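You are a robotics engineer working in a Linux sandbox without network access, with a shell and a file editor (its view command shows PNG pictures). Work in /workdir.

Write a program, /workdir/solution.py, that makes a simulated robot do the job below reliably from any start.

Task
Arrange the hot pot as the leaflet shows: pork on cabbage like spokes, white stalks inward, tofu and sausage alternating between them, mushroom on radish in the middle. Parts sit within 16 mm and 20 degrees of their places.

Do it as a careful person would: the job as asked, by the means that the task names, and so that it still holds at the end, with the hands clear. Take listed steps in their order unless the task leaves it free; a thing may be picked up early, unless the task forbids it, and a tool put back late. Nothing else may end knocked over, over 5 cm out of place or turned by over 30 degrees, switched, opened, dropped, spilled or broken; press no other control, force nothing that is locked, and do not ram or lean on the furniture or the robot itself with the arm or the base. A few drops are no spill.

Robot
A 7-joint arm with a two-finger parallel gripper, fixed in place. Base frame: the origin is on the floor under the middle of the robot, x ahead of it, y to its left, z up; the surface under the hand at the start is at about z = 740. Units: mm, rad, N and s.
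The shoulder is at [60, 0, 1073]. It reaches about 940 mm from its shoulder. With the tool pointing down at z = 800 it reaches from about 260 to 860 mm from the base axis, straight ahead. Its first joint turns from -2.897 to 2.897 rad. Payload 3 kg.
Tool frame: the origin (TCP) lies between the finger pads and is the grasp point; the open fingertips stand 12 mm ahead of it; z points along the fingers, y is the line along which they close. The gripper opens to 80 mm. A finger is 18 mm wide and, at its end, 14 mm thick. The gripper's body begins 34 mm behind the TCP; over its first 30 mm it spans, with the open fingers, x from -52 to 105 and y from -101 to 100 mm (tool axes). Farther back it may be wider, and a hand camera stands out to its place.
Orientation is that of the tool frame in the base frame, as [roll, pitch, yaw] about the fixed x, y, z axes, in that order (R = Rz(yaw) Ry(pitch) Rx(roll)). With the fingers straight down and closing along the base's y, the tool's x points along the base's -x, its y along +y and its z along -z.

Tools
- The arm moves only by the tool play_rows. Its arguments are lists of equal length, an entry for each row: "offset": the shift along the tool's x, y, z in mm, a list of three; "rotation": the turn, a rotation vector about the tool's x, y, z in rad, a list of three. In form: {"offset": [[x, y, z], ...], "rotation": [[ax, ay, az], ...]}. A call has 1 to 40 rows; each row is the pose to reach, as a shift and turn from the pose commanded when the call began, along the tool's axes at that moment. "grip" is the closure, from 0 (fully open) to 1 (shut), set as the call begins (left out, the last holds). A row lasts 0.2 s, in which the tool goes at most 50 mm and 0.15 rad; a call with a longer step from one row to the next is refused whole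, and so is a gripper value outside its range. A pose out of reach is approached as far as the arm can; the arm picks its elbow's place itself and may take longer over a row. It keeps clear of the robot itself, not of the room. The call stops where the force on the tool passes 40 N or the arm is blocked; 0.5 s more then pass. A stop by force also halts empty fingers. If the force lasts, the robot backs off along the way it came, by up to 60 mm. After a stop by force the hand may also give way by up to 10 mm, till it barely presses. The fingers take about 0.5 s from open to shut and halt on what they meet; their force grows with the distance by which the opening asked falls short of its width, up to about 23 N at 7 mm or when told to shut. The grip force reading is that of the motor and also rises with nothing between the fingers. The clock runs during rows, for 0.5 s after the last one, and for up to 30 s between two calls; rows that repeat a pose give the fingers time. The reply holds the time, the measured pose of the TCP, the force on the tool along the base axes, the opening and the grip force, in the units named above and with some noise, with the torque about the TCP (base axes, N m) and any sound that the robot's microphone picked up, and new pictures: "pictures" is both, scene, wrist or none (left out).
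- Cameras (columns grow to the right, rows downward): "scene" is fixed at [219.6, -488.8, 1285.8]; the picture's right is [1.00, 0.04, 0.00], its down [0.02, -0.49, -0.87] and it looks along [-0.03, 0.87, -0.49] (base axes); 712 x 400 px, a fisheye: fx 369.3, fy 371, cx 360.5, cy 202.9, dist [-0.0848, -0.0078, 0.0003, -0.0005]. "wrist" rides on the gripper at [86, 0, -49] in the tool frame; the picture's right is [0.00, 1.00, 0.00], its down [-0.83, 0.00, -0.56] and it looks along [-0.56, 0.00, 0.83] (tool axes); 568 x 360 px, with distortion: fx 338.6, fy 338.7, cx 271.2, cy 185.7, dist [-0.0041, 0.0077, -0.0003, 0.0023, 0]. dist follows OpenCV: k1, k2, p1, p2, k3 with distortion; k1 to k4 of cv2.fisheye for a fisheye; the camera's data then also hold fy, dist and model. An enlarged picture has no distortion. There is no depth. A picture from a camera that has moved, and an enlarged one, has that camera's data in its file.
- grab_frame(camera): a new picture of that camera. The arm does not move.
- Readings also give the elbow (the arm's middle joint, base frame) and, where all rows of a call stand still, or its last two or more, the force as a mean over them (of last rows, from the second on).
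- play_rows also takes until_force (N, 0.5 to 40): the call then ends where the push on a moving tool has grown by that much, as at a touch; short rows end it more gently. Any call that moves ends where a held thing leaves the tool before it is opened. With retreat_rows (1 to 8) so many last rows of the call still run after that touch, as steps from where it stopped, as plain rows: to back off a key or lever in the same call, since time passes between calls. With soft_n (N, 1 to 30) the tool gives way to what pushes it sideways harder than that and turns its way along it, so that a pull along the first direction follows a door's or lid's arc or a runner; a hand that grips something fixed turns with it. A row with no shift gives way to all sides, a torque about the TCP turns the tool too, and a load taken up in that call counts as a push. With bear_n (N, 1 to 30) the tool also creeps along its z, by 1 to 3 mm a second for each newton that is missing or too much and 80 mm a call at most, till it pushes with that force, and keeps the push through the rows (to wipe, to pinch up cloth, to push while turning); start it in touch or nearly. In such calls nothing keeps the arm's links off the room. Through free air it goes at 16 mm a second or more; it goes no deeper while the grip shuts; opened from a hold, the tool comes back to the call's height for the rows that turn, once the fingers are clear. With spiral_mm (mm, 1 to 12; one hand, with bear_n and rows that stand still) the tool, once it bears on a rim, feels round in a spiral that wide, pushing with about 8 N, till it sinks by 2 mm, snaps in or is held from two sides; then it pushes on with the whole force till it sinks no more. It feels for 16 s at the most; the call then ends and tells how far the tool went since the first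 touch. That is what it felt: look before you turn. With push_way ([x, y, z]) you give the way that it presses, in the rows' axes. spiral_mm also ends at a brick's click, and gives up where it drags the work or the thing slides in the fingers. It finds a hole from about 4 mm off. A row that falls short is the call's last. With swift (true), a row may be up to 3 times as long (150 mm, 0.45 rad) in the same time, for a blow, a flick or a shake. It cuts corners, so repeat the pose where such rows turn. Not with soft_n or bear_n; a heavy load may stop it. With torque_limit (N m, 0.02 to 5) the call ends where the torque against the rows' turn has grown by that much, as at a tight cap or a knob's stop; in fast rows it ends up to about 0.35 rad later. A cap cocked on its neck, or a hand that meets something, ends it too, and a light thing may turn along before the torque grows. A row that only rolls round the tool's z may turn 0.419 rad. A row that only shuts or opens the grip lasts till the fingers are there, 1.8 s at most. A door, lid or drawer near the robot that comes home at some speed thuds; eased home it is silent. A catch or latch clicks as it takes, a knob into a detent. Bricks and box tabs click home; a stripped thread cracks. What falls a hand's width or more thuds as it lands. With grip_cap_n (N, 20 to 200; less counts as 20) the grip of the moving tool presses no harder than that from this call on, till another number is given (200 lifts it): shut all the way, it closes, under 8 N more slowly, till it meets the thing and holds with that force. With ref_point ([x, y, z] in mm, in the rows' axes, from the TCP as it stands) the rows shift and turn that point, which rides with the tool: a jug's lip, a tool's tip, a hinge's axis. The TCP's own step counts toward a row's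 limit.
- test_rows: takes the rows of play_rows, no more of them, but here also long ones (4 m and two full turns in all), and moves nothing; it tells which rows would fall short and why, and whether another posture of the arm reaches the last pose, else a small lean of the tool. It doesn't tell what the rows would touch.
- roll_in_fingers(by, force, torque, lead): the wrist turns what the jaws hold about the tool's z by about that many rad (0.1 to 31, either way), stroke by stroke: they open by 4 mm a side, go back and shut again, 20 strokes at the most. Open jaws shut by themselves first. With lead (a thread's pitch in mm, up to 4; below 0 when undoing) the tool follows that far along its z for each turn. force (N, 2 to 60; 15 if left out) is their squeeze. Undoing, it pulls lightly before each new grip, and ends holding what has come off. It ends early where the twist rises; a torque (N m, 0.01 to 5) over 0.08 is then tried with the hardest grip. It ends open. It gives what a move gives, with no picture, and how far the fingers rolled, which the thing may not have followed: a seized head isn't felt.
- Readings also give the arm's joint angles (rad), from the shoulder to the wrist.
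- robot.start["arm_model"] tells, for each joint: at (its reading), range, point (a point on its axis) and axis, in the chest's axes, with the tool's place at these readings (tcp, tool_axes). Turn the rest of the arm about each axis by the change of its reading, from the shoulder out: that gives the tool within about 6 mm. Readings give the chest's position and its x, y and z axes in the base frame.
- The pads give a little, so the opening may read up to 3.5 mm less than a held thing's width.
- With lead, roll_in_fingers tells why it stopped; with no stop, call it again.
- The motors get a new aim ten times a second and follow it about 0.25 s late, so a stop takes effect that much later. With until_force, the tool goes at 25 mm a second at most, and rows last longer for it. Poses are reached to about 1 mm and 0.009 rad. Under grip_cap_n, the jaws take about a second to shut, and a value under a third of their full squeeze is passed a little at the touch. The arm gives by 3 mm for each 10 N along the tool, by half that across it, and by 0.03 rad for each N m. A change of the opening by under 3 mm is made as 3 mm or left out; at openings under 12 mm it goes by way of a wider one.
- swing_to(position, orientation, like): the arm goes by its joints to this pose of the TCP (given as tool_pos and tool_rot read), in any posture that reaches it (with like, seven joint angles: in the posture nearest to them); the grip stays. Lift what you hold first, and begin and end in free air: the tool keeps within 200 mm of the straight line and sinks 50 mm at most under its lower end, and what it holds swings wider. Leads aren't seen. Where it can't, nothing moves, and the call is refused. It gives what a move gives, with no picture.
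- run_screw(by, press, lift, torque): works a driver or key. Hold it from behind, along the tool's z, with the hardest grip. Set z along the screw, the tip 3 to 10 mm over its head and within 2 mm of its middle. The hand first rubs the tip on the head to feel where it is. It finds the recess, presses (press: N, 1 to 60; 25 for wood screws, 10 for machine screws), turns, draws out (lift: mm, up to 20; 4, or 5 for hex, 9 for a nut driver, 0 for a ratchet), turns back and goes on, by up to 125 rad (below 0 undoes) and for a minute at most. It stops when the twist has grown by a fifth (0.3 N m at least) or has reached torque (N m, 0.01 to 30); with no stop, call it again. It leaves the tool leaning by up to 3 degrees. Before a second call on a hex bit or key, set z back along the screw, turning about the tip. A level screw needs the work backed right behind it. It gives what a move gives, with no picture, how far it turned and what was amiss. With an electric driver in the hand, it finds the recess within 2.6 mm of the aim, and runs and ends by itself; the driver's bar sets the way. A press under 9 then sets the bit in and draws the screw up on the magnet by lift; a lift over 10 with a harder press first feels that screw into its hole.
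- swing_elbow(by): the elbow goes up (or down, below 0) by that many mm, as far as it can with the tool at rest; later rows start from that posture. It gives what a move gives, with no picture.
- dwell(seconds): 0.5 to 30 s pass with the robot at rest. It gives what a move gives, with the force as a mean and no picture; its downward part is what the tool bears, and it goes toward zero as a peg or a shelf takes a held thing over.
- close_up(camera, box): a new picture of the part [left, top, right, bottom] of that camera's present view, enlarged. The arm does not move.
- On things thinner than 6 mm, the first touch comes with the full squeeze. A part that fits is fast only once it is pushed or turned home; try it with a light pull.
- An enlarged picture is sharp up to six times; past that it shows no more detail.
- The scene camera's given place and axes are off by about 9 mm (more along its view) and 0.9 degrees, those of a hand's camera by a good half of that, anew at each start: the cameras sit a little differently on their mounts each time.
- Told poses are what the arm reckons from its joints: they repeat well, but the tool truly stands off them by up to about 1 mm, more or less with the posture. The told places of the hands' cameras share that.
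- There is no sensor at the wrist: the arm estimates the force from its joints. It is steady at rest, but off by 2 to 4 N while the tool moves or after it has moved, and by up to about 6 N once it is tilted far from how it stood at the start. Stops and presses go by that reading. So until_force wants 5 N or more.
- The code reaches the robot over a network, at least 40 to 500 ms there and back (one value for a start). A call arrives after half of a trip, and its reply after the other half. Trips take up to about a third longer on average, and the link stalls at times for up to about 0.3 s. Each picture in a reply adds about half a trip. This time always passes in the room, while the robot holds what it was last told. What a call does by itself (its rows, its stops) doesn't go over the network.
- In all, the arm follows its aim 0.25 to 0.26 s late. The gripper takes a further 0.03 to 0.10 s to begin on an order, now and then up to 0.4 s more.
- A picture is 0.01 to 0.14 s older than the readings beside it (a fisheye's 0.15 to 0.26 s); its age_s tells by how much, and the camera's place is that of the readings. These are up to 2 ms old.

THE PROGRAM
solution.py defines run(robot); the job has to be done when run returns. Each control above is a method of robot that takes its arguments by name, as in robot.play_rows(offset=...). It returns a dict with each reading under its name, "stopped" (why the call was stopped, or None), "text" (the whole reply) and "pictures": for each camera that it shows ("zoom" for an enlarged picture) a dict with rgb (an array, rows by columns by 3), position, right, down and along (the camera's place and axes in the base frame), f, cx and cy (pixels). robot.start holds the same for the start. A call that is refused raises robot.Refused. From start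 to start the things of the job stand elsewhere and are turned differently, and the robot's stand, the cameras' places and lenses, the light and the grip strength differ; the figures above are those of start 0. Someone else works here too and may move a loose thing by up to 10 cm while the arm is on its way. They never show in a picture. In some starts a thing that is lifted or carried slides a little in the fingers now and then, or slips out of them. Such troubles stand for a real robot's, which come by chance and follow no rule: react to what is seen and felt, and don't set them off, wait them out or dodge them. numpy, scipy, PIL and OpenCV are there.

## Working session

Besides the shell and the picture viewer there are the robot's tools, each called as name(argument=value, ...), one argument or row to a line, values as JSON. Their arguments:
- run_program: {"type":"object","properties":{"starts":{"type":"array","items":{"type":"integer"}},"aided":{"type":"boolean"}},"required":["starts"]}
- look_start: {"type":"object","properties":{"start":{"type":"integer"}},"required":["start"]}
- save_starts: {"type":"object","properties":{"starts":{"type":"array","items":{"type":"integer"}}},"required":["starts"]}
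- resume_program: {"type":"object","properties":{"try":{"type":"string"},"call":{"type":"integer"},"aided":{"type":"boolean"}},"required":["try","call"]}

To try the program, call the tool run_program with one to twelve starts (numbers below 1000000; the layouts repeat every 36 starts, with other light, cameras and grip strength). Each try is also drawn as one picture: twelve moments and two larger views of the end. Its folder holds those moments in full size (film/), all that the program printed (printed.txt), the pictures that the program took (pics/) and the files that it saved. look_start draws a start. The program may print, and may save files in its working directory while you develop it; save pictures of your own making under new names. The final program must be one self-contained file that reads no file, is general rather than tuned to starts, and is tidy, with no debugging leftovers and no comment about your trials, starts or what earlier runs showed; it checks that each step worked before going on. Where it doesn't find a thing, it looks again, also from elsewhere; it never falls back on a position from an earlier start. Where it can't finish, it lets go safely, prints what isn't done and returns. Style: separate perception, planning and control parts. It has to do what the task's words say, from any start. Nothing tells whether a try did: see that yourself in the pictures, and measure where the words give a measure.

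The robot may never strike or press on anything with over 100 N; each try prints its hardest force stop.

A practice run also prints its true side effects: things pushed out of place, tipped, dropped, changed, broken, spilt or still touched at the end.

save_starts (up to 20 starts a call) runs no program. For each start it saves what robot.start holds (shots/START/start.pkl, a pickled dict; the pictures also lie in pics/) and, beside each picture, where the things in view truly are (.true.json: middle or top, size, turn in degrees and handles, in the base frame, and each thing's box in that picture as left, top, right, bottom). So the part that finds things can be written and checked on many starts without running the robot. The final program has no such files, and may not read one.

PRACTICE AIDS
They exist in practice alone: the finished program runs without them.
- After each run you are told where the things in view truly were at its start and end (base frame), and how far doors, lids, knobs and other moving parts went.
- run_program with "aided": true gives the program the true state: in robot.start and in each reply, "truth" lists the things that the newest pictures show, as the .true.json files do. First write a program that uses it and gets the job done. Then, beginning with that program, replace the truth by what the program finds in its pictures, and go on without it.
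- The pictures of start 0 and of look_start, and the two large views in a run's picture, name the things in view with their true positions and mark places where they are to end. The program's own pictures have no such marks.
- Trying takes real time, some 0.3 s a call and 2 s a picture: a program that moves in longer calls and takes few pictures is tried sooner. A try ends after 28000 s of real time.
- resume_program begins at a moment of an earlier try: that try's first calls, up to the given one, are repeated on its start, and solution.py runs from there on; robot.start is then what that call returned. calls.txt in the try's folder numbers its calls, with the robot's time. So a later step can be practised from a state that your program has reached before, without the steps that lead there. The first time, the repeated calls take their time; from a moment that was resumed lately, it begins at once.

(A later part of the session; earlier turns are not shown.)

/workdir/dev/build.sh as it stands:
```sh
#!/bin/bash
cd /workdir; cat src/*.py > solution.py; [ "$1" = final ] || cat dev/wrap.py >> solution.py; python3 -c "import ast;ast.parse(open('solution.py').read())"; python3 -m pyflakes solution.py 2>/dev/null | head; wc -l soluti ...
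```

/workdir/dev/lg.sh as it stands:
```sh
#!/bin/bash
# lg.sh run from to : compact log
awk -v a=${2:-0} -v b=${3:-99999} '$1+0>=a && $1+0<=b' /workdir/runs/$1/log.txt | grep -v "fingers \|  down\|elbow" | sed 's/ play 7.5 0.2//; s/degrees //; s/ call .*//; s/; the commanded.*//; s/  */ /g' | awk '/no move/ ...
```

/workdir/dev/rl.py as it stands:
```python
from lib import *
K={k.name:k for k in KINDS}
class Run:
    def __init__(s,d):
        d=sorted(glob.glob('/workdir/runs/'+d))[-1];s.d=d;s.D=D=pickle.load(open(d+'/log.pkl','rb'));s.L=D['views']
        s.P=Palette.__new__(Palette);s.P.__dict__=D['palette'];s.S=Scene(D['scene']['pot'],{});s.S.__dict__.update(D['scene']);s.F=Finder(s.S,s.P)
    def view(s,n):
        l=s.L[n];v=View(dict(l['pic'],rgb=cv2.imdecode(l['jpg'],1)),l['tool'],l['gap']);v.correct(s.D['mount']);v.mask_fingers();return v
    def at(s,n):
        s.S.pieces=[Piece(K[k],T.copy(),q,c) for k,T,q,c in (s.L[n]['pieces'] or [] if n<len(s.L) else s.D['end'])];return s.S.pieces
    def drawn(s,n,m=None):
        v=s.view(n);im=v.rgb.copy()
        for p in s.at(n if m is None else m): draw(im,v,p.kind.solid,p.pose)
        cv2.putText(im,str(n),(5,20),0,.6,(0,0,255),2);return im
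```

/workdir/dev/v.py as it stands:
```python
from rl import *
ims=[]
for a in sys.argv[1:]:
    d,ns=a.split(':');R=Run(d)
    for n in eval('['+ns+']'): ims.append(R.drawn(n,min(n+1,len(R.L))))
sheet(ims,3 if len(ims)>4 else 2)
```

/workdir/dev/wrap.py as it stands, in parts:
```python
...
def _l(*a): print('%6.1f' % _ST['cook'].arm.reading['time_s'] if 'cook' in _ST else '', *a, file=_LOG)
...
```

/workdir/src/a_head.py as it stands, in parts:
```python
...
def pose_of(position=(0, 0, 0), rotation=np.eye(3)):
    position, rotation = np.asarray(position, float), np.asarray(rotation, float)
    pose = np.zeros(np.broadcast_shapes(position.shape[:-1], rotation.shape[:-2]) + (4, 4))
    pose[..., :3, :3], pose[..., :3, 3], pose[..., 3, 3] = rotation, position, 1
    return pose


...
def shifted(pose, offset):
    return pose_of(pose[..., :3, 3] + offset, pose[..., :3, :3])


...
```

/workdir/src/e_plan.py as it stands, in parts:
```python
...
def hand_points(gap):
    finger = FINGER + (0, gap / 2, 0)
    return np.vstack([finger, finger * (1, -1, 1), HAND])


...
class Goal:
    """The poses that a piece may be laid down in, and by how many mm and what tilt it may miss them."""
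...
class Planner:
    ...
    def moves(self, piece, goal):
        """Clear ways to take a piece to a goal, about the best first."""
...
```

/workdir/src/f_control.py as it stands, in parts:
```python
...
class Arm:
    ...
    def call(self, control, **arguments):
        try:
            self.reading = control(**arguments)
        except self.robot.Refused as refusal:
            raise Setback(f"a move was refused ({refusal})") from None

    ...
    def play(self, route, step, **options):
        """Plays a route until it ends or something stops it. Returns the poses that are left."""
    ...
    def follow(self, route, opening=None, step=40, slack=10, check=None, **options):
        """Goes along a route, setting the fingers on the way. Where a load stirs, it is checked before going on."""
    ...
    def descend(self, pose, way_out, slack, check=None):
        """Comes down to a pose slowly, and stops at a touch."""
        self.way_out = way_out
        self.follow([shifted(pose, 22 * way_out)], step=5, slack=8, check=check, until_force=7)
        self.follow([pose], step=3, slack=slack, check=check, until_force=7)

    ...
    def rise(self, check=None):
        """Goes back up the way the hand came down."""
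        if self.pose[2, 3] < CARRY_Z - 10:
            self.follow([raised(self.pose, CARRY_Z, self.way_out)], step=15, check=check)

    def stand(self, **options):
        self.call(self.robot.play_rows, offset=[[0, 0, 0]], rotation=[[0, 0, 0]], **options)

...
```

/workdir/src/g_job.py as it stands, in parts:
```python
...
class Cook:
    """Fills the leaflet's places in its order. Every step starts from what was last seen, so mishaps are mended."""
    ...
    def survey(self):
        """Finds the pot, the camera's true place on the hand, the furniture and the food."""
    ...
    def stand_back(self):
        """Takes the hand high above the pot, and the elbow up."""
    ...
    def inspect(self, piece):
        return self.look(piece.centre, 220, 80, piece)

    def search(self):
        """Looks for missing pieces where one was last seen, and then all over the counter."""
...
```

```bash
cd /workdir; W=200 dev/lg.sh 019_start9 0 99999 | grep -v "look \[.*\] \*[a-z]*([^)]*)d[0-9]$" | head -190; ls runs/019_start9
```

```text
 49.1 bearings [-2. 4.2 3.7] [-0.5 -0.4 0.2] [452.6 260.3] -44.6 cab(148,415,760 y40 t0 q1.08) cab(278,441,760 y46 t0 q1.06) cab(226,494,760 y45 t0 q1.04) cab(144,605,755 y-111 t16 q1.02) cab(158,339,
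 49.1 FILL radish in the middle try 0
 87.4 move g [2.1 3.4 6. ] op 72 lean 16/0 tw -1.0/-1.1 to [452.6 260.3 756. ] r 639
 110.3 DROPPED at r 195 [416. 452.3 834.4]
 111.2 IN HAND 15 None 0.1
 112.5 SETBACK check_load the radish has slipped out
 119.3 FILL radish in the middle try 1
 133.3 move g [ 3.5 -2. 6. ] op 72 lean 0/0 tw 0.1/-1.6 to [452.6 260.3 756. ] r 574
 179.7 FILL cabbage at 0 try 0
 187.8 move g [0. 0. 7.] op 58 lean 0/0 tw -1.1/-2.0 to [514.6 199.2 755. ] r 491
 213.1 IN HAND 27 [-5.3 0.1 3.2] 12.2
 238.2 FILL cabbage at 300 try 0
 252.6 move g [ 9. -0. 7.] op 58 lean 0/0 tw -1.4/0.1 to [430.7 176.1 755. ] r 346
 276.4 DROPPED at r 188 [267.5 292.7 835.4]
 277.3 IN HAND 33 None 0.0
 278.4 SETBACK check_load the cabbage has slipped out
 286.2 FILL cabbage at 300 try 1
 297.7 move g [0. 0. 7.] op 58 lean 0/0 tw 1.7/0.1 to [430.7 176.1 755. ] r 424
 344.9 FILL cabbage at 60 try 0
 356.8 move g [0. 0. 7.] op 58 lean 0/0 tw -1.3/-1.1 to [536.5 283.4 755. ] r 520
 392.3 FILL cabbage at 240 try 0
 407.2 move g [0. 0. 7.] op 58 lean 0/0 tw 0.9/2.0 to [368.8 237.2 755. ] r 464
 444.7 FILL cabbage at 120 try 0
 455.4 move g [ 0. 0. 11.5] op 58 lean 16/0 tw 2.2/-0.2 to [474.6 344.5 755. ] r 612
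 493.8 FILL cabbage at 180 try 0
   nomove x2
 505.6 LOOSEN cab(273,300,748 y-127 t0 q1.00) 1
 534.3 drag [-26. -15. 0.] [-30.3 -17.5 0. ] [-30.1 -17.1 0. ] F [-0.2, 1.2, 3.5]
 536.0 DRAW True cab(273,300,748 y-127 t0 q1.00) [-26. -15. 0.]
 543.8 FILL cabbage at 180 try 1
 556.7 move g [ 9. 0. 11.5] op 50 lean 0/0 tw 2.3/0.8 to [390.7 321.4 755. ] r 329
 580.8 DROPPED at r 94 [381.7 321.5 836.3]
 581.7 IN HAND 67 None 0.0
 583.0 SETBACK check_load the cabbage has slipped out
 590.0 FILL sausage at 210 try 0
 605.2 move g [ 0.2 -0.3 9.5] op 48 lean 8/9 tw -0.3/-0.2 to [356.4 284.2 757.3] r 710
 643.0 FILL sausage at 90 try 0
 656.2 look [76, 77] ~por(893,36,747 y-127 t4 q0.75)d5 *sau(819,47,762 y25 t0 q0.94)d1 ~sau(840,120,750 y53 t0 q0.86)d8
 656.2 move g [0. 0.3 9.5] op 48 lean 8/10 tw -0.4/1.0 to [521.5 330.2 757.4] r 760
 695.4 FILL sausage at 330 try 0
 710.9 move g [0.2 0.3 9.5] op 48 lean 8/9 tw 0.2/-0.9 to [478.6 165.7 757.4] r 789
 749.1 FILL tofu at 150 try 0
 763.7 move g [ 0. -0.3 10.5] op 47 lean 8/9 tw -0.1/-1.3 to [426.3 355.7 759.4] r 620
 786.1 DROPPED at r 117 [568.9 239.2 835.2]
 787.0 IN HAND 91 None 0.1
 788.3 SETBACK check_load the tofu has slipped out
 795.3 FILL tofu at 150 try 1
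   nomove x2
 808.3 LOOSEN tof(563,242,758 y-154 t0 q0.90) 1
 808.3 CLEAR cab(536,283,754 y16 t0 q1.06)
   nomove x1
 829.8 LOOSEN cab(536,283,754 y15 t0 q1.07) 0
 859.7 drag [ -7.5 -13. 0. ] [ -7.5 -13. 0. ] [ -7.6 -13.6 0.6] F [-0.4, 1.4, -0.9]
 861.4 DRAW True cab(536,283,754 y15 t0 q1.07) [ -7.5 -13. 0. ]
 868.1 FILL tofu at 150 try 2
   nomove x2
 883.3 LOOSEN tof(563,242,758 y118 t0 q0.87) 1
 883.3 CLEAR cab(513,202,754 y-45 t0 q1.09)
   nomove x1
 910.0 LOOSEN cab(513,202,754 y-44 t0 q1.11) 0
 938.2 drag [ -7.5 -13. 0. ] [ -7.5 -13. 0. ] [ -6.8 -12.3 0.1] F [0.0, 2.9, 3.4]
 939.6 DRAW True sau(479,166,756 y22 t0 q0.92) [ -7.5 -13. 0. ]
 953.4 FILL tofu at 150 try 3
 964.3 move g [-0.3 0. 10.5] op 47 lean 8/9 tw -0.0/1.9 to [426.2 356. 759.4] r 665
1001.3 FILL tofu at 270 try 0
1011.9 look [112, 113] ~por(651,-185,755 y112 t21 q0.90)d9 *tof(694,-116,764 y-150 t0 q1.09)d1
1011.9 move g [ 0.3 -0. 10.5] op 47 lean 8/9 tw -1.7/1.0 to [383. 189.9 759.3] r 645
1026.8 SETBACK watch_pieces a piece of pork has moved
1033.9 FILL tofu at 270 try 1
1042.3 move g [-0.3 0. 10.5] op 47 lean 8/9 tw -1.7/-2.1 to [382.9 189.9 759.4] r 645
1056.2 SETBACK watch_pieces a piece of pork has moved
1084.5 FILL tofu at 270 try 2
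1093.5 move g [-0.3 0. 10.5] op 47 lean 8/9 tw -1.7/-2.1 to [383.2 189.5 759.4] r 645
1142.4 FILL tofu at 30 try 0
   nomove x2
1153.4 LOOSEN tof(563,242,758 y-154 t0 q0.90) 1
1153.4 CLEAR cab(531,274,754 y17 t0 q0.98)
1180.5 move ASIDE g [-9. 0. 7.] op 50 lean 0/0 tw -1.0/-1.6 to [201.8 530.1 761. ] r 536
1208.1 DROPPED at r 59 [504.6 287.6 835.1]
1209.0 IN HAND 133 None 0.1
1210.5 SETBACK check_load the cabbage has slipped out
1224.4 look [134, 135] *cab(520,281,754 y21 t0 q1.07)d11
1224.4 FILL cabbage at 60 try 1
   nomove x1
1240.0 move ASIDE g [-9. 0. 7.] op 50 lean 0/0 tw -1.0/-1.6 to [201.8 530.1 761. ] r 529
1285.7 FILL cabbage at 60 try 2
1293.9 move g [-18. 0. 7.] op 58 lean 0/0 tw -1.6/-1.0 to [531.2 278.8 755.1] r 536
1328.9 FILL tofu at 30 try 1
   nomove x2
1342.7 LOOSEN tof(562,242,758 y-152 t0 q0.90) 1
1342.7 CLEAR cab(531,280,754 y19 t0 q1.04)
1369.2 move ASIDE g [-18. 0. 7.] op 58 lean 0/0 tw -1.0/-1.6 to [201.8 530.1 761. ] r 531
1411.5 FILL cabbage at 60 try 3
1419.7 move g [-18. 0. 7.] op 58 lean 0/0 tw -1.6/-1.0 to [530.7 279.5 755.3] r 537
1453.1 FILL tofu at 30 try 2
   nomove x2
1466.2 LOOSEN tof(562,242,758 y-152 t0 q0.91) 1
1466.2 CLEAR cab(530,280,756 y19 t4 q1.10)
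1490.7 move ASIDE g [-18. 0. 7.] op 58 lean 0/0 tw -1.0/-1.6 to [201.8 530.1 761. ] r 530
1535.2 FILL cabbage at 60 try 4
1543.2 move g [-18. 0. 7.] op 58 lean 0/0 tw -1.6/-1.0 to [530.7 279.1 755.2] r 536
1576.9 FILL tofu at 30 try 3
   nomove x2
1588.5 LOOSEN tof(562,242,758 y-152 t0 q0.87) 1
1588.5 CLEAR cab(530,280,754 y20 t0 q1.02)
1615.0 move ASIDE g [-18. 0. 7.] op 58 lean 0/0 tw -1.0/-1.6 to [201.8 530.1 761. ] r 529
1657.3 FILL cabbage at 60 try 5
1665.4 move g [-18. 0. 7.] op 58 lean 0/0 tw -1.6/-1.0 to [530.6 279.3 755.2] r 536
1699.1 FILL tofu at 30 try 4
   nomove x2
1710.9 LOOSEN tof(562,242,758 y-152 t0 q0.84) 1
1710.9 CLEAR cab(531,280,754 y19 t0 q1.02)
1737.7 move ASIDE g [-18. 0. 7.] op 58 lean 0/0 tw -1.0/-1.6 to [201.8 530.1 761. ] r 531
1759.1 STOPPED stopped in row 1: the held thing left the tool
1762.8 STOPPED stopped in row 1: the held thing left the tool
1770.3 DROPPED at r 65 [464.1 325.1 834.7]
1771.1 IN HAND 195 None 0.0
1772.5 SETBACK check_load the cabbage has slipped out
1779.5 FILL cabbage at 60 try 6
   nomove x1
1793.3 CLEAR tof(562,242,758 y-152 t0 q0.84)
   nomove x1
1811.0 LOOSEN tof(562,242,758 y26 t0 q0.91) 1
1847.5 drag [-15. 26. 0.] [-15. 26. 0.] [-14.1 24.9 0.4] F [-0.1, 0.0, 4.7]
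1849.0 DRAW True tof(562,242,758 y26 t0 q0.91) [-15. 26. 0.]
1856.1 FILL cabbage at 60 try 7
1856.1 CLEAR tof(548,268,758 y118 t0 q0.91)
1868.8 move ASIDE g [0. 0. 5.] op 47 lean 0/0 tw -0.8/-2.0 to [246.9 553. 765. ] r 556
1906.4 look [208, 209] ~mus(240,642,764 y72 t10 q0.82)d4 *tof(245,555,764 y-0 t0 q1.01)d2
1906.4 FILL cabbage at 60 try 8
1916.9 move g [18. -0. 7.] op 58 lean 6/1 tw 2.0/2.1 to [541.5 278.4 756. ] r 551
1969.3 FILL tofu at 30 try 5
1977.7 move g [-4. 0.3 10.5] op 47 lean 8/9 tw -2.0/0.1 to [550.9 233.6 759.5] r 584
2016.3 FILL mushroom in the middle try 0
2032.8 move g [0. 0. 5.8] op 60 lean 10/0 tw -0.1/-1.5 to [452.5 260.6 774.2] r 666
2045.8 STOPPED stopped in row 1: the held thing left the tool
2048.7 STOPPED stopped in row 1: the held thing left the tool
2074.1 FILL pork at 180 try 0
2089.1 move g [0. 0. 9.] op 77 lean 0/1 tw -0.9/-0.8 to [391.5 318.3 769.3] r 526
2103.7 STOPPED stopped in row 1: the held thing left the tool
2132.1 FILL pork at 120 try 0
2142.0 move g [0. 0. 9.] op 77 lean 0/0 tw 1.6/1.4 to [474. 342. 769.1] r 615
2153.2 STOPPED stopped in row 1: the held thing left the tool
2175.3 FILL pork at 240 try 0
2188.2 move g [0. 0. 9.] op 77 lean 0/0 tw -1.6/0.4 to [371.2 238.3 769.1] r 549
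2204.6 STOPPED stopped in row 1: the held thing left the tool
2229.7 look [244, 245] *por(372,240,768 y-164 t0 q0.92)d2 ~mus(454,264,773 y-1 t0 q0.61)d4
2229.7 FILL pork at 60 try 0
2240.3 move g [ 0. 4.6 10.7] op 77 lean 16/14 tw 0.7/0.5 to [535.4 280. 769.6] r 447
2251.5 STOPPED stopped in row 1: the held thing left the tool
2258.8 IN HAND 249 [-2.3 -0.3 -5.7] 2.2
2274.8 look [250, 251] *por(538,277,768 y14 t0 q0.84)d6 ~mus(453,262,775 y-53 t8 q0.79)d3
2284.9 FILL pork at 300 try 0
2293.1 move g [-0. -3.2 11.4] op 77 lean 30/27 tw 1.6/1.7 to [431.3 179.1 769.9] r 832
2308.7 STOPPED stopped in row 1: the held thing left the tool
2317.5 IN HAND 255 [-2.9 -0.4 3.5] 1.7
2341.3 FILL pork at 0 try 0
2353.4 move g [ 9.6 -0. 10.7] op 46 lean 17/10 tw -1.7/1.2 to [512.1 201.8 772.9] r 611
2367.8 STOPPED stopped in row 1: the held thing left the tool
2380.6 IN HAND 261 None 0.0
2381.7 SETBACK check_load the pork has slipped out
2388.9 look [262, 263] -por(512,202,773 y-45 t7 q0.87)
2411.8 SEARCH ['pork']
2419.3 look [264, 265] ~por(537,278,773 y15 t26 q0.88)d5 +por(627,217,746 y-112 t0 q0.61)
2419.3 FILL pork at 60 try 1
2440.5 FILL pork at 0 try 1
2448.2 move g [ 0. 5.2 11.4] op 77 lean 30/28 tw -1.5/-0.4 to [511.6 202.7 769.7] r 610
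2469.9 STOPPED stopped in row 1: the held thing left the tool
2478.2 IN HAND 272 [-4.2 -0.3 3.4] 1.6
2478.2 SETBACK watch_pieces a piece of sausage has moved
2478.2 BRING BACK
2515.8 look [275, 276] ~mus(452,264,773 y-105 t0 q0.49)d3 *sau(473,155,756 y167 t0 q0.87)d0
2515.8 FILL pork at 0 try 2
2526.7 move g [ 0. 5.2 11.4] op 77 lean 30/28 tw -1.5/-0.4 to [511.7 202.5 769.7] r 610
2550.0 STOPPED stopped in row 1: the held thing left the tool
2558.9 IN HAND 280 [-4.3 -0.1 3.9] 2.0
2558.9 SETBACK watch_pieces a piece of sausage has moved
2558.9 BRING BACK
2595.7 FILL pork at 0 try 3
2606.1 move g [ 0. 5.2 11.4] op 70 lean 30/28 tw -1.5/-0.4 to [511.7 202.4 769.8] r 609
2630.1 STOPPED stopped in row 1: the held thing left the tool
2638.5 IN HAND 288 [-4.5 -0.2 3.3] 1.5
2666.2 look [291, 292] ~tof(427,361,766 y15 t50 q0.81)d8
2666.2 FILL tofu at 150 try 4
2696.6 look [295, 296]
2703.1 END cpu 806 cab(430,177,754 y-104 t0 q1.00) cab(512,203,754 y-45 t0 q0.97) cab(544,279,754 y12 t0 q0.80) cab(475,346,754 y76 t0 q1.03) cab(389,316,754 y138 t0 q1.08) cab(369,238,754 y-166 t0 q1
calls.txt
film
film.png
log.pkl
log.txt
pics
printed.txt
solution.py
```

```bash
cd /workdir; grep "fingers .*N$\|  down" runs/019_start9/log.txt | awk '{ if ($2=="fingers" && $6+0>0.6) print $1,$3,$5,$6 }' | tr '\n' ';'; echo; awk '$1>2016 && $1<2075' runs/019_start9/log.txt | cut -c1-200; grep -n "" runs/019_start9/calls.txt | sed -n '1,3p' | cut -c1-300; cat runs/019_start9/printed.txt | head -5
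```

```text
104.7 51.5 53.6 12.7N;155.0 51.5 53.4 12.9N;206.9 35.0 36.8 13.7N;271.0 35.9 38.0 15.4N;316.0 35.0 36.8 13.7N;371.2 35.0 36.8 13.7N;421.9 35.0 36.8 14.3N;469.5 35.0 36.5 9.4N;572.8 35.9 37.7 14.7N;621.7 29.3 31.6 15.3N;673.3 29.3 31.3 17.0N;727.1 29.3 31.6 13.0N;780.3 29.0 31.9 17.6N;977.1 29.0 31.9 20.9N;1113.0 29.0 31.9 20.3N;1203.3 34.1 35.7 9.6N;1264.5 34.1 35.7 10.4N;1306.8 33.2 34.2 9.4N;1390.6 33.2 34.8 6.7N;1432.1 33.2 34.5 7.2N;1512.4 33.2 34.2 9.6N;1556.1 33.2 34.5 8.3N;1636.3 33.2 34.5 8.9N;1677.8 33.2 34.8 6.1N;1765.0 31.7 29.3 28.3N;1885.3 29.0 31.0 12.8N;1942.4 36.8 35.7 5.6N;1994.9 29.0 31.9 18.0N;2052.6 38.0 38.3 3.1N;2106.2 57.0 56.0 1.9N;2155.1 57.0 56.0 2.0N;2207.1 57.0 56.0 1.6N;2253.4 57.0 55.4 2.2N;2310.8 57.0 55.7 1.6N;2369.9 31.0 31.0 0.8N;2469.9 57.0 57.1 1.4N;2552.5 57.0 56.5 1.4N;2632.2 57.0 57.1 1.7N;
2016.3   look [220, 221] *tof(551,234,759 y-14 t4 q0.92)d1
2016.3 FILL mushroom in the middle try 0 call 1004 cpu 638
2032.8   look [222, 223] *mus(241,642,764 y76 t10 q0.81)d1
2032.8   move g [0.  0.  5.8] op 60 lean 10/0 tw -0.1/-1.5 to [452.5 260.6 774.2] r 666
2045.8   down [ 0.5 -0.1  0.5] F [-0.4, 0.0, -0.9] grip 60.0 0.0 q3 -0.1
2045.8   STOPPED stopped in row 1: the held thing left the tool; the commanded pose is now the measured one [-0.5, 0.0, -0.8]
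2047.8   fingers 41.0 -> 41.5 0.1N
2048.7   fingers 50.5 -> 50.5 0.1N
2048.7   STOPPED stopped in row 1: the held thing left the tool; the commanded pose is now the measured one [-0.4, 0.1, -0.8]
2050.7   fingers 39.3 -> 39.7 0.5N
2051.6   fingers 50.5 -> 50.5 0.1N
2052.6   fingers 38.0 -> 38.3 3.1N
2064.8   down [0.  0.2 1.3] F [0.0, 1.2, 1.2] grip 38.3 3.1 q3 -0.5
2065.8   fingers 50.5 -> 50.2 0.1N
2074.1   look [226, 227] *mus(453,263,773 y-58 t0 q0.70)d2
2074.1 FILL pork at 180 degrees try 0 call 1037 cpu 652
1:1 1.0 s play_rows
2:2 4.1 s play_rows
3:3 5.1 s play_rows
Trying again: the radish has slipped out.
Trying again: the cabbage has slipped out.
Trying again: the cabbage has slipped out.
Trying again: the tofu has slipped out.
Trying again: a piece of pork has moved.
```

View /workdir/runs/019_start9/film.png

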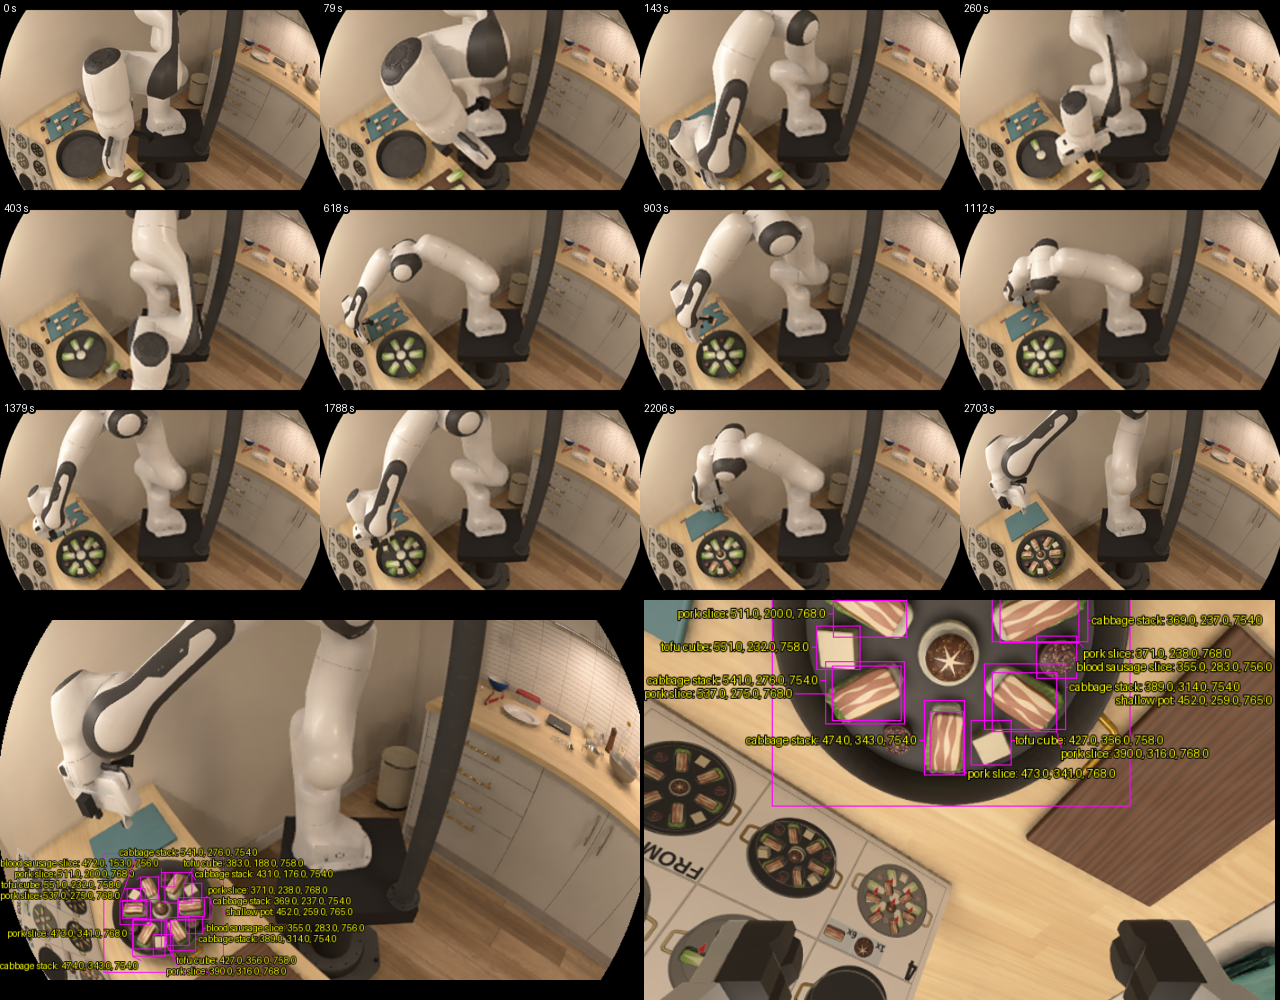

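```bash
cd /workdir; awk '$1>1737 && $1<1775' runs/019_start9/log.txt | cut -c1-200; echo; for d in runs/0{08,09,10,11,14,15,16,17,18,19}*; do [ -f $d/log.txt ] && { echo -n "$d: "; awk '/FILL/{m=($3=="mushroom")} m && /fingers/ {printf "%s>%s %s; ", $3,$5,$6} m && /STOPPED/ {printf "STOP; "}' $d/log.txt; echo; }; done
```

```text
1737.7   look [192, 193] *cab(531,281,754 y19 t0 q1.08)d0
1737.7   move ASIDE g [-18.   0.   7.] op 58 lean 0/0 tw -1.0/-1.6 to [201.8 530.1 761. ] r 531
1759.1   down [-0.1  0.3  0.3] F [0.2, 1.8, -1.2] grip 57.7 0.1 q3 -0.7
1759.1   STOPPED stopped in row 1: the held thing left the tool; the commanded pose is now the measured one [0.1, 1.8, -1.1]
1761.8   fingers 33.2 -> 33.6 0.0N
1762.8   fingers 48.5 -> 48.7 0.2N
1762.8   STOPPED stopped in row 1: the held thing left the tool; the commanded pose is now the measured one [0.2, 1.9, -1.3]
1765.0   fingers 31.7 -> 29.3 28.3N
1770.3   DROPPED at r 65 [464.1 325.1 834.7]
1771.1   IN HAND 195 None 0.0
1772.5   fingers 48.5 -> 48.1 0.1N
1772.5 SETBACK check_load the cabbage has slipped out

runs/011_start1: 41.5>40.6 4.2N; 50.5>50.4 0.0N; 41.5>42.3 2.4N; 50.5>50.4 0.1N; 
runs/011_start3: STOP; 41.5>40.3 1.9N; 50.5>50.4 0.1N; 41.5>40.3 4.0N; 50.5>50.4 0.0N; 
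runs/014_start1: 41.0>41.7 2.4N; 50.5>50.7 0.1N; 
runs/014_start19: 41.0>41.6 3.3N; 50.5>50.6 0.0N; 
runs/014_start2: 41.0>41.8 3.0N; 50.5>50.8 0.1N; 
runs/014_start6: 41.0>41.6 3.4N; 50.5>50.5 0.0N; 
runs/014_start7: STOP; 41.0>41.0 1.8N; 50.5>51.0 0.0N; 
runs/014_start8: 41.0>41.6 3.4N; 50.5>50.4 0.1N; 
runs/015_start3: 
runs/015_start8: 
runs/016_start0: 41.0>42.0 2.5N; 50.5>50.9 0.1N; 
runs/016_start4: 41.0>42.0 3.0N; 50.5>50.8 0.0N; 
runs/016_start5: 41.0>41.5 2.7N; 50.5>50.5 0.1N; 
runs/016_start6: 41.0>42.1 3.2N; 50.5>50.1 0.0N; 
runs/017_start4: 41.0>42.0 2.2N; 50.5>50.8 0.1N; 
runs/018_start6: 41.0>41.6 2.7N; 50.5>50.5 0.0N; 
runs/019_start10: 41.0>41.6 2.1N; 50.5>50.6 0.0N; 41.0>41.4 2.8N; 50.5>50.6 0.0N; 41.0>41.8 3.9N; 50.5>50.8 0.0N; 41.0>41.8 2.8N; 50.5>50.6 0.1N; 41.0>41.8 3.3N; 50.5>50.8 0.0N; 41.0>41.4 3.7N; 50.5>50.6 0.1N; 
runs/019_start11: 41.0>41.2 5.1N; 50.5>50.2 0.0N; STOP; 41.0>40.9 5.6N; 50.5>50.7 0.0N; 
runs/019_start12: 41.0>41.6 3.0N; 50.5>50.6 0.1N; 
runs/019_start9: STOP; 41.0>41.5 0.1N; 50.5>50.5 0.1N; STOP; 39.3>39.7 0.5N; 50.5>50.5 0.1N; 38.0>38.3 3.1N; 50.5>50.2 0.1N; 
```

```bash
cd /workdir; ls runs | tr '\n' ' '; ls dev; ls runs/013_start8; cat runs/013_start8/printed.txt | head -60
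```

```text
002_start1 003_start10 004_start1 005_start4 006_start8 007_start8 008_start0 009_start1 009_start2 009_start3 009_start5 009_start6 009_start7 010_start12 010_start13 010_start14 010_start15 010_start16 010_start17 010_start18 010_start19 010_start20 010_start21 011_start1 011_start3 012_start2 012_start3 013_start44 013_start8 014_start1 014_start19 014_start2 014_start6 014_start7 014_start8 015_start3 015_start8 016_start0 016_start4 016_start5 016_start6 017_start4 018_start6 019_start10 019_start11 019_start12 019_start9 a1.py
build.sh
c1.py
c2.py
c3.py
cal0.py
cal1.py
cal2.py
ch1.py
ch2.py
ch3.py
ch4.py
ch5.py
ch6.py
cols.pkl
d1.py
d2.py
data.py
e1.py
e2.py
e3.py
e4.py
e5.py
ed.py
f1.py
f2.py
found.pkl
geo.py
h.py
kin.py
l.png
leaf.png
lg.sh
lib.py
m.png
m1.png
m2.png
mk.py
mounts.pkl
mv.py
n1.py
n2.py
n3.py
n4.py
o.png
o1.py
p1.py
p2.py
pal.pkl
q1.py
q2.py
q3.py
q4.py
q5.py
rect.py
rl.py
s0.png
s0.py
s1.png
s1.py
s2.png
s2.py
scenes.pkl
sheet.py
show.py
src_v1
src_v2
t1.py
t2.py
t3.py
t4.py
t5.py
tr.py
v.py
v1.py
wrap.py
x_drag.py
x_grip.py
x_slip.py
calls.txt
film
film.png
log.pkl
log.txt
pics
printed.txt
solution.py
```

```bash
cd /workdir; cat dev/x_grip.py; for d in 012_start2 012_start3 013_start44 013_start8; do echo == $d; grep -v "look\|down\|elbow\|move g" runs/$d/log.txt | cut -c1-260 | grep -i -A6 "mus" | grep -v bearings | head -30; done
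```

```text
def _run(robot):
    cook = Cook(robot); cook.survey(); S = cook.scene
    for kind in KINDS:
        for (lengthwise, grips), piece in zip(_PLAN.get(kind.name, []), sorted([p for p in S.pieces if p.kind is kind], key=lambda p: p.tilt)):
            try:
                if cook.arm.elbow_sags: cook.stand_back()
                views = cook.inspect(piece)
                goal = Goal(shifted(piece.pose, UP * .5)[None], 7.5, .2)
                move = next((m for m in itertools.islice(cook.planner.moves(piece, goal), 80) if (m.grip > 50) == lengthwise or kind is not PORK), None)
                route = move and cook.route(cook.arm.pose, move.hover, hand_points(80), S.pieces, after=[move.pick])
                if not route: _l('skip', kind.name); continue
                cook.arm.follow(route, move.opening); cook.arm.descend(move.pick, move.way_out, 4)
                out = []
                for g in grips:
                    for cap in (20, 200):
                        cook.arm.stand(grip=1 - g / 80, grip_cap_n=cap); r = cook.arm.reading; a = (r['finger_gap'], r['gripper_force'])
                        cook.arm.stand(); r = cook.arm.reading
                        out.append('%s%s>%.1f:%.1f/%.1f:%.1f' % (g, 'c' * (cap == 20), *a, r['finger_gap'], r['gripper_force']))
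                        cook.arm.stand(grip=1 - move.opening / 80)
                _l('TEST', _p(piece), *out)
                cook.arm.rise()
            except Setback: cook.arm.rise()
    cook.stand_back()
_PLAN = dict(pork=[(0, [30, 30, 29, 29]), (1, [56, 55, 55, 54]), (0, [29, 28, 28]), (0, [27, 26, 25, 24, 22, 20]), (1, [52, 50, 48, 46, 44, 40])],
             tofu=[(0, [30.5, 30.5, 30, 30]), (0, [29, 28, 27, 26, 25, 24, 20])], mushroom=[(0, [41, 40, 39, 37, 35, 32])], sausage=[(0, [31, 30, 29, 20])], cabbage=[(0, [35, 34, 33, 20])], radish=[(0, [53, 52, 40])])
== 012_start2
 317.1 TEST mus(223,769,763 y65 t7 q0.79) 0 39 [0.  0.  5.7]
 328.1   fingers 39.0 -> 41.4 5.4N
 330.5   IN HAND 39 [ 2.3 -0.1 -5.1] 4.8
 330.5   up 41.4 4.8
 336.1   fingers 50.5 -> 50.4 0.0N
 347.7 TEST tof(739,179,764 y-48 t0 q1.15) 0 29.5 [0. 0. 5.]
 363.6   fingers 29.5 -> 31.6 5.1N
== 012_start3
 423.3 TEST mus(528,331,761 y-43 t0 q0.65) 0 37 [0.  0.  5.8]
 438.3   fingers 37.0 -> 39.8 8.9N
 441.4   up 39.8 8.1
 448.4   fingers 50.5 -> 50.8 0.1N
 462.1 TEST tof(510,-401,764 y-81 t0 q1.10) 0 30 [0. 0. 5.]
 476.3   fingers 30.0 -> 31.5 4.9N
 479.4   up 31.5 5.5
== 013_start44
 445.0 TEST mus(548,271,763 y74 t8 q0.74) 41c>41.4:0.0/41.4:0.0 41>41.4:0.0/41.4:0.0 40c>41.4:0.1/41.4:0.0 40>39.2:4.0/39.2:3.9 39c>41.1:0.1/39.2:3.4 39>38.1:21.7/39.2:0.2 37c>36.6:28.7/37.4:0.4 37>36.3:4.0/36.3:3.7 35c>32.6:23.3/32.6:22.5 35>32.2:22.9/35.1:7.
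 490.3 TEST tof(487,-494,764 y93 t0 q1.13) 30.5c>31.1:12.4/31.4:6.9 30.5>31.4:6.8/31.4:6.5 30.5c>31.1:12.2/31.4:6.5 30.5>31.4:6.8/31.4:6.9 30c>31.1:8.6/31.1:9.0 30>31.1:8.6/31.1:8.1 30c>31.1:8.6/31.1:8.6 30>31.1:8.5/31.1:9.0
 552.4 TEST tof(495,-391,764 y2 t0 q1.08) 29c>31.1:12.9/31.1:12.6 29>31.1:12.3/31.1:11.8 28c>30.7:16.6/30.7:17.0 28>30.7:15.4/30.7:15.8 27c>30.7:19.0/30.7:18.7 27>30.3:20.7/30.3:21.0 26c>30.7:19.3/30.7:18.7 26>30.3:30.2/30.3:30.7 25c>30.7:18.3/30.7:19.1 25>30.
 572.9   STOPPED stopped in row 1: the held thing left the tool; the commanded pose is now the measured one [0.1, -0.6, 0.5]
 595.8 TEST sau(555,-378,762 y-107 t0 q0.93) 31c>31.1:30.0/29.6:26.7 31>31.8:3.6/31.8:3.4 30c>31.1:7.1/31.1:7.2 30>31.1:7.9/31.1:7.4 29c>30.7:10.1/30.7:10.6 29>30.7:10.3/30.7:10.4 20c>30.0:18.5/30.0:18.1 20>29.2:29.1/29.2:28.6
 600.1 END cpu 45 cab(280,323,758 y169 t16 q1.02) cab(445,125,760 y-0 t0 q1.03) cab(420,284,760 y58 t0 q0.98) cab(447,199,760 y-3 t0 q1.02) cab(291,230,760 y-16 t0 q0.97) cab(318,122,760 y101 t0 q0.93) por(425,-466,760 y2 t4 q0.96) por(426,-391,758 y1 t0 q0.87
== 013_start8
 442.8 TEST mus(547,271,763 y-82 t6 q0.76) 41c>40.9:6.2/39.9:4.9 41>41.4:0.2/41.4:0.2 40c>39.9:1.2/39.9:1.2 40>39.9:0.0/39.9:0.3 39c>41.2:0.1/38.6:2.6 39>39.1:0.7/39.1:1.3 37c>37.4:8.5/37.2:0.3 37>37.4:0.0/37.4:0.1 35c>35.3:5.1/35.3:5.5 35>35.3:4.7/35.3:4.8 32
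 463.8   STOPPED stopped in row 1: the held thing left the tool; the commanded pose is now the measured one [-1.4, 0.2, 0.1]
 465.8   STOPPED stopped in row 1: the held thing left the tool; the commanded pose is now the measured one [-1.1, -0.2, 0.2]
 487.8 TEST tof(495,-390,764 y-88 t0 q1.07) 30.5c>31.1:10.5/30.2:37.0 30.5>31.5:7.7/31.5:8.1 30.5c>31.3:8.1/31.3:8.7 30.5>31.5:5.3/31.5:5.3 30c>31.5:6.2/31.5:6.0 30>31.3:8.6/31.3:8.9 30c>31.1:10.0/31.1:10.1 30>31.3:9.6/31.3:9.6
 546.7 TEST tof(487,-493,764 y93 t0 q1.13) 29c>30.9:14.1/30.9:13.9 29>30.9:13.5/30.9:13.9 28c>30.7:17.9/30.7:18.0 28>30.7:20.4/30.7:20.6 27c>30.7:18.3/30.7:17.6 27>30.4:24.3/30.4:24.9 26c>30.7:18.2/30.7:18.2 26>30.0:32.2/30.0:31.6 25c>30.7:17.6/30.7:17.5 25>30
 591.0 TEST sau(555,-377,762 y54 t0 q0.92) 31c>33.2:0.0/31.5:5.4 31>31.7:4.3/31.7:3.9 30c>31.1:10.8/31.3:8.4 30>31.3:8.5/31.3:8.7 29c>30.7:12.9/30.7:11.9 29>30.9:11.0/30.9:11.2 20c>30.2:17.0/30.2:18.6 20>28.3:31.2/28.3:31.0
 595.1 END cpu 47 cab(279,322,759 y171 t14 q1.05) cab(445,126,760 y-0 t0 q1.05) cab(419,285,760 y58 t0 q0.98) cab(290,230,760 y-17 t0 q0.98) cab(447,200,760 y-3 t0 q1.03) cab(316,123,760 y102 t0 q0.91) por(426,-464,758 y1 t0 q0.87) por(426,-390,758 y2 t0 q0.82
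```

```bash
cd /workdir; export OMP_NUM_THREADS=1 OPENBLAS_NUM_THREADS=1; cat > dev/q6.py <<'E'
from rl import *
import json
for d in ['019_start9','019_start11','014_start7','014_start1','014_start8','019_start12','016_start0']:
    R=Run(d); seen=set()
    for n,l in enumerate(R.L):
        for t in (l['truth'] or []):
            if 'shii' in str(t.get('name','')) or 'mush' in str(t.get('name','')):
                k=str({a:b for a,b in t.items() if a not in('box','name')})
                if k not in seen: seen.add(k); print(d,n,k[:250])
                break
        if len(seen)>2: break
E
python3 dev/q6.py; python3 dev/v.py 019_start9:222,223,224,225
```

```text
(no output)
```

View /workdir/dev/m.png

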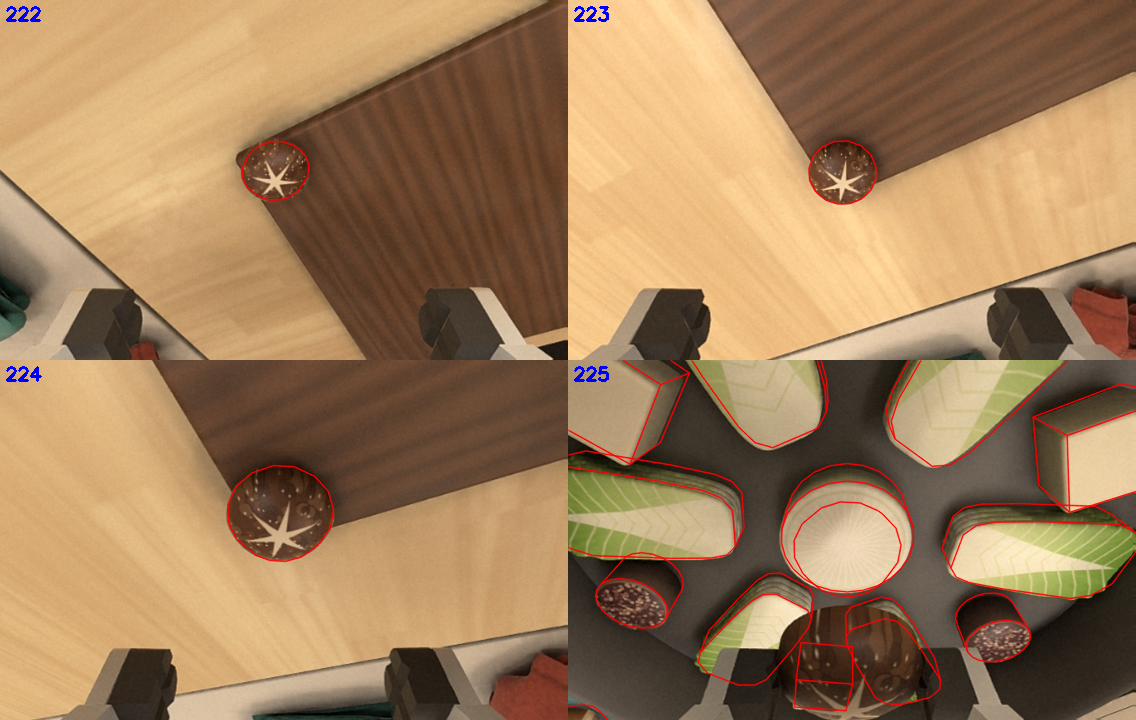

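```bash
cd /workdir; cat > dev/g1.py <<'E'
import glob,re,collections
for d in sorted(glob.glob('runs/01[4-9]*'))+sorted(glob.glob('runs/0[2-9]*')):
    try: L=open(d+'/log.txt').read().split('\n')
    except: continue
    out=collections.defaultdict(list); kind=None; stop=False; prev=80; first=False
    for l in L:
        m=re.search(r'\*(\w\w\w)\(',l)
        if m: kind=m.group(1)
        if ' down ' in l: stop=False
        if 'STOPPED' in l and 'left the tool' in l: stop=True
        m=re.search(r'fingers ([\d.]+) -> ([\d.]+) ([\d.]+)N',l)
        if m:
            a,g,f=map(float,m.groups())
            closing={'cab':a<39,'por':a<32 or 53<a<58,'tof':a<30,'sau':a<30,'rad':a<53,'mus':a<42}[kind]
            if closing: out[kind].append('%s%.1f:%.0f'%('!' if stop else '',g-a,f))
            stop=False
    print(d[5:],' | '.join(k+' '+' '.join(v[:9]) for k,v in out.items()))
E
python3 dev/g1.py | cut -c1-420
```

```text
014_start1 rad 2.3:11 | cab 2.0:9 2.2:11 2.0:10 2.2:10 2.0:10 2.0:10 | sau 2.3:11 1.8:8 2.3:12 | tof 3.2:14 2.9:14 2.1:8 2.1:10 2.1:10 | mus 0.7:2 | por !0.1:2 0.4:2 0.4:1 0.4:2 0.4:1 0.1:1 0.4:2
014_start19 rad 2.2:14 | cab 2.0:11 2.2:11 2.2:11 2.2:10 2.0:11 1.7:10 2.0:11 | sau 2.4:14 1.3:10 1.5:8 1.5:7 1.7:9 2.4:12 | tof 2.9:16 2.9:14 2.9:17 2.9:18 | mus 0.6:3 | por 0.2:2 0.2:1 0.2:1 0.2:1 0.4:2 0.2:1
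014_start2 rad 2.9:8 | cab 2.6:7 2.6:6 2.8:8 2.4:8 2.6:8 2.8:6 | sau 2.9:8 3.1:8 2.1:5 2.9:8 | tof 3.4:10 3.2:10 2.4:5 | mus 0.8:3 | por 0.4:2 0.6:2 0.2:0 0.3:1 0.8:2 0.4:2 0.8:1
014_start6 rad 2.3:12 | cab 1.6:6 2.4:9 2.4:9 2.7:11 2.2:9 2.2:8 | sau 2.3:12 2.3:11 1.6:7 | tof 3.1:14 3.8:17 | mus 0.6:3 | por 0.3:2 0.4:1 0.4:2 0.4:1 0.5:1 0.2:0 !-0.4:2
014_start7 rad 0.5:0 2.0:14 | cab 2.0:10 2.0:11 2.2:11 2.0:11 2.0:14 2.1:14 | sau 2.2:14 1.7:8 1.5:10 | tof 3.0:18 3.0:17 2.0:11 | mus !0.0:2 | por 0.2:1 -1.8:1 0.5:1 0.2:1 0.2:1 0.2:2
014_start8 rad 1.8:12 | cab 1.8:13 1.4:9 1.5:15 1.8:12 1.6:10 1.6:14 | sau 2.2:13 2.2:16 1.4:12 | tof 2.5:20 2.5:20 2.5:20 | mus 0.6:3 | por !-1.4:2 !-0.1:1 !-2.6:2 !-1.4:2 !-0.3:2 !-0.9:2
015_start3 
015_start8 
016_start0 rad 2.4:8 2.6:8 | cab 2.4:8 1.7:5 2.5:8 3.0:11 2.6:9 2.4:8 2.5:8 2.5:8 2.5:8 | sau 2.6:8 1.8:3 0.1:0 2.0:6 2.0:5 | tof 3.2:11 3.2:11 3.2:9 | mus 1.0:2 | por 0.3:1 0.8:1 0.4:2 0.8:2 0.3:2 0.8:2
016_start4 rad 3.1:8 | cab 2.8:7 2.8:6 2.8:6 2.8:6 2.0:5 3.3:8 | sau 3.2:7 3.2:7 2.2:4 3.2:8 2.5:6 2.5:6 4.3:10 4.6:11 2.2:6 | tof 3.5:7 3.5:7 3.2:7 3.5:8 | mus 1.0:3 | por 0.7:2 0.7:1 0.4:2 0.7:2 0.4:2 0.7:1
016_start5 rad 2.4:7 2.1:8 | cab 2.3:10 2.3:11 2.3:9 2.0:8 2.2:10 2.2:9 2.5:10 2.2:9 2.2:9 | sau 2.3:11 2.0:11 2.6:12 | tof 2.9:13 2.9:15 2.0:10 | mus 0.5:3 | por !0.0:1 0.4:2 0.4:1 0.4:2 0.3:1 0.4:1
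016_start6 rad 2.3:12 | cab 1.8:6 2.5:9 2.2:11 1.7:8 2.7:12 2.2:9 2.4:9 2.1:8 3.4:14 | sau 2.3:9 2.5:11 2.3:11 1.8:6 | tof 3.1:14 2.2:9 2.2:9 2.2:9 3.3:15 | mus 1.1:3 | por 0.4:2 0.5:2 0.4:1 0.5:2 0.5:1
017_start4 cab 2.0:5 2.9:8 3.1:6 | sau 3.2:7 2.9:8 2.2:4 | tof 3.5:8 3.5:8 3.5:8 | mus 1.0:2 | por 0.1:1 !0.7:1 0.4:2 0.7:2 0.4:2 0.7:2
018_start6 cab 2.5:10 2.5:9 | sau 1.8:7 1.8:7 | tof 3.1:15 2.4:9 2.2:9 2.2:9 | mus 0.6:3 | por 0.1:2 0.5:1 0.5:1 0.5:2 0.5:1 0.2:0 !-0.4:2
019_start10 rad 2.2:13 | cab 2.2:11 1.7:11 -0.2:0 0.2:0 1.7:11 2.0:12 1.5:7 2.0:12 1.5:7 | sau 2.2:15 2.2:12 1.7:9 2.4:15 1.9:12 2.2:15 | tof 2.5:15 2.9:16 1.8:12 | mus 0.6:2 0.8:3 0.4:3 0.8:4 0.8:4 0.6:2 0.8:3 0.6:3 0.8:3 | por -0.2:1 0.2:1 0.2:1 0.0:1 0.2:1 0.2:1 -0.2:0 -1.1:2
019_start11 rad 1.9:16 1.7:16 | cab 2.3:14 1.9:11 1.9:12 1.9:14 -0.3:0 0.3:0 1.4:7 1.4:10 1.9:14 | sau 1.9:16 1.5:10 1.5:7 | tof 2.4:21 2.5:22 2.0:12 | mus 0.2:5 !-0.1:6 | por !0.2:2 !-2.5:2 !-1.6:2 !0.0:2 !-1.1:2
019_start12 rad 2.3:11 2.6:11 | cab 2.4:9 2.4:9 2.4:9 1.7:7 2.1:9 2.6:9 2.4:9 1.8:8 2.1:7 | sau 1.7:7 2.7:10 2.7:10 | tof 2.0:9 2.0:9 2.0:9 3.3:12 | mus 0.6:3 | por 0.0:1 0.3:2 0.3:2 0.4:2 0.3:2 0.3:1 0.6:2 0.3:1 0.3:1
019_start9 rad 2.1:13 1.9:13 | cab 1.8:14 2.1:15 1.8:14 1.8:14 1.8:14 1.5:9 1.8:15 1.6:10 1.6:10 | sau 2.3:15 2.0:17 2.3:13 | tof 2.9:18 2.9:21 2.9:20 2.0:13 2.9:18 | mus !0.5:0 !0.4:0 0.3:3 | por !-1.0:2 !-1.0:2 !-1.0:2 !-1.6:2 !-1.3:2 !0.0:1 0.1:1 !-0.5:1 !0.1:2
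```

```bash
cd /workdir; cat > dev/x_grip2.py <<'E'

def _run(robot):
    cook = Cook(robot); cook.survey(); S = cook.scene; A = cook.arm; rg = np.random.default_rng(1)
    def rd(t0):
        r = A.reading; return '%s%.1f:%.1f@%.1f' % ('!' * bool(r['stopped']), r['finger_gap'], r['gripper_force'], r['time_s'] - t0)
    def go(g, mode):
        t0 = A.reading['time_s']
        if mode == 'm': A.call(A.robot.play_rows, offset=[[0.3, 0, 0], [0, 0, 0]], rotation=[[0, 0, 0]] * 2, grip=1 - g / 80)
        elif mode == 'r': A.call(A.robot.play_rows, offset=[[0, 0, 0]] * 4, rotation=[[0, 0, 0]] * 4, grip=1 - g / 80)
        else: A.stand(grip=1 - g / 80, grip_cap_n=20 if mode == 'c' else 200)
        return rd(t0)
    for kind, procs in _PLAN:
        piece = sorted([p for p in S.pieces if p.kind is kind], key=lambda p: p.tilt)[0]
        views = cook.inspect(piece)
        goal = Goal(shifted(piece.pose, UP * .5)[None], 7.5, .2, np.eye(3))
        move = next(m for m in itertools.islice(cook.planner.moves(piece, goal), 80) if m.grips[0] > 50 or kind is not PORK)
        route = cook.route(A.pose, move.hover, hand_points(80), S.pieces, after=[move.pick])
        A.follow(route, move.opening); A.descend(move.pick, move.way_out, 4)
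        for mode, steps, n in procs:
            for _ in range(n):
                A.stand(grip=1 - move.opening / 80, grip_cap_n=200)
                A.play([move.pick @ pose_of((0, rg.uniform(-1.5, 1.5), 0))], 3)
                out = [go(g, mode) for g in steps]; t0 = A.reading['time_s']; A.stand(); out.append(rd(t0))
                _l('TEST', kind.name[:4], mode, steps, *out)
        A.stand(grip=1 - move.opening / 80, grip_cap_n=200); A.rise()
    cook.stand_back()
_PLAN = [(PORK, [('s', [57], 4), ('s', [63, 60, 57], 4), ('s', [60.5, 57], 4), ('c', [57], 4), ('s', [59], 4), ('s', [54], 3), ('m', [57], 4), ('r', [57], 4)]),
         (MUSHROOM, [('s', [45, 41.5], 6), ('m', [41], 6), ('s', [42], 6), ('s', [41], 8)])]
E
dev/build.sh; cat dev/x_grip2.py >> solution.py; python3 - <<'E'
s=open('/workdir/solution.py').read()
print(s.count('def _run'), s.count('_run(_Spy'))
E
```

```text
2009 solution.py
1 1
```

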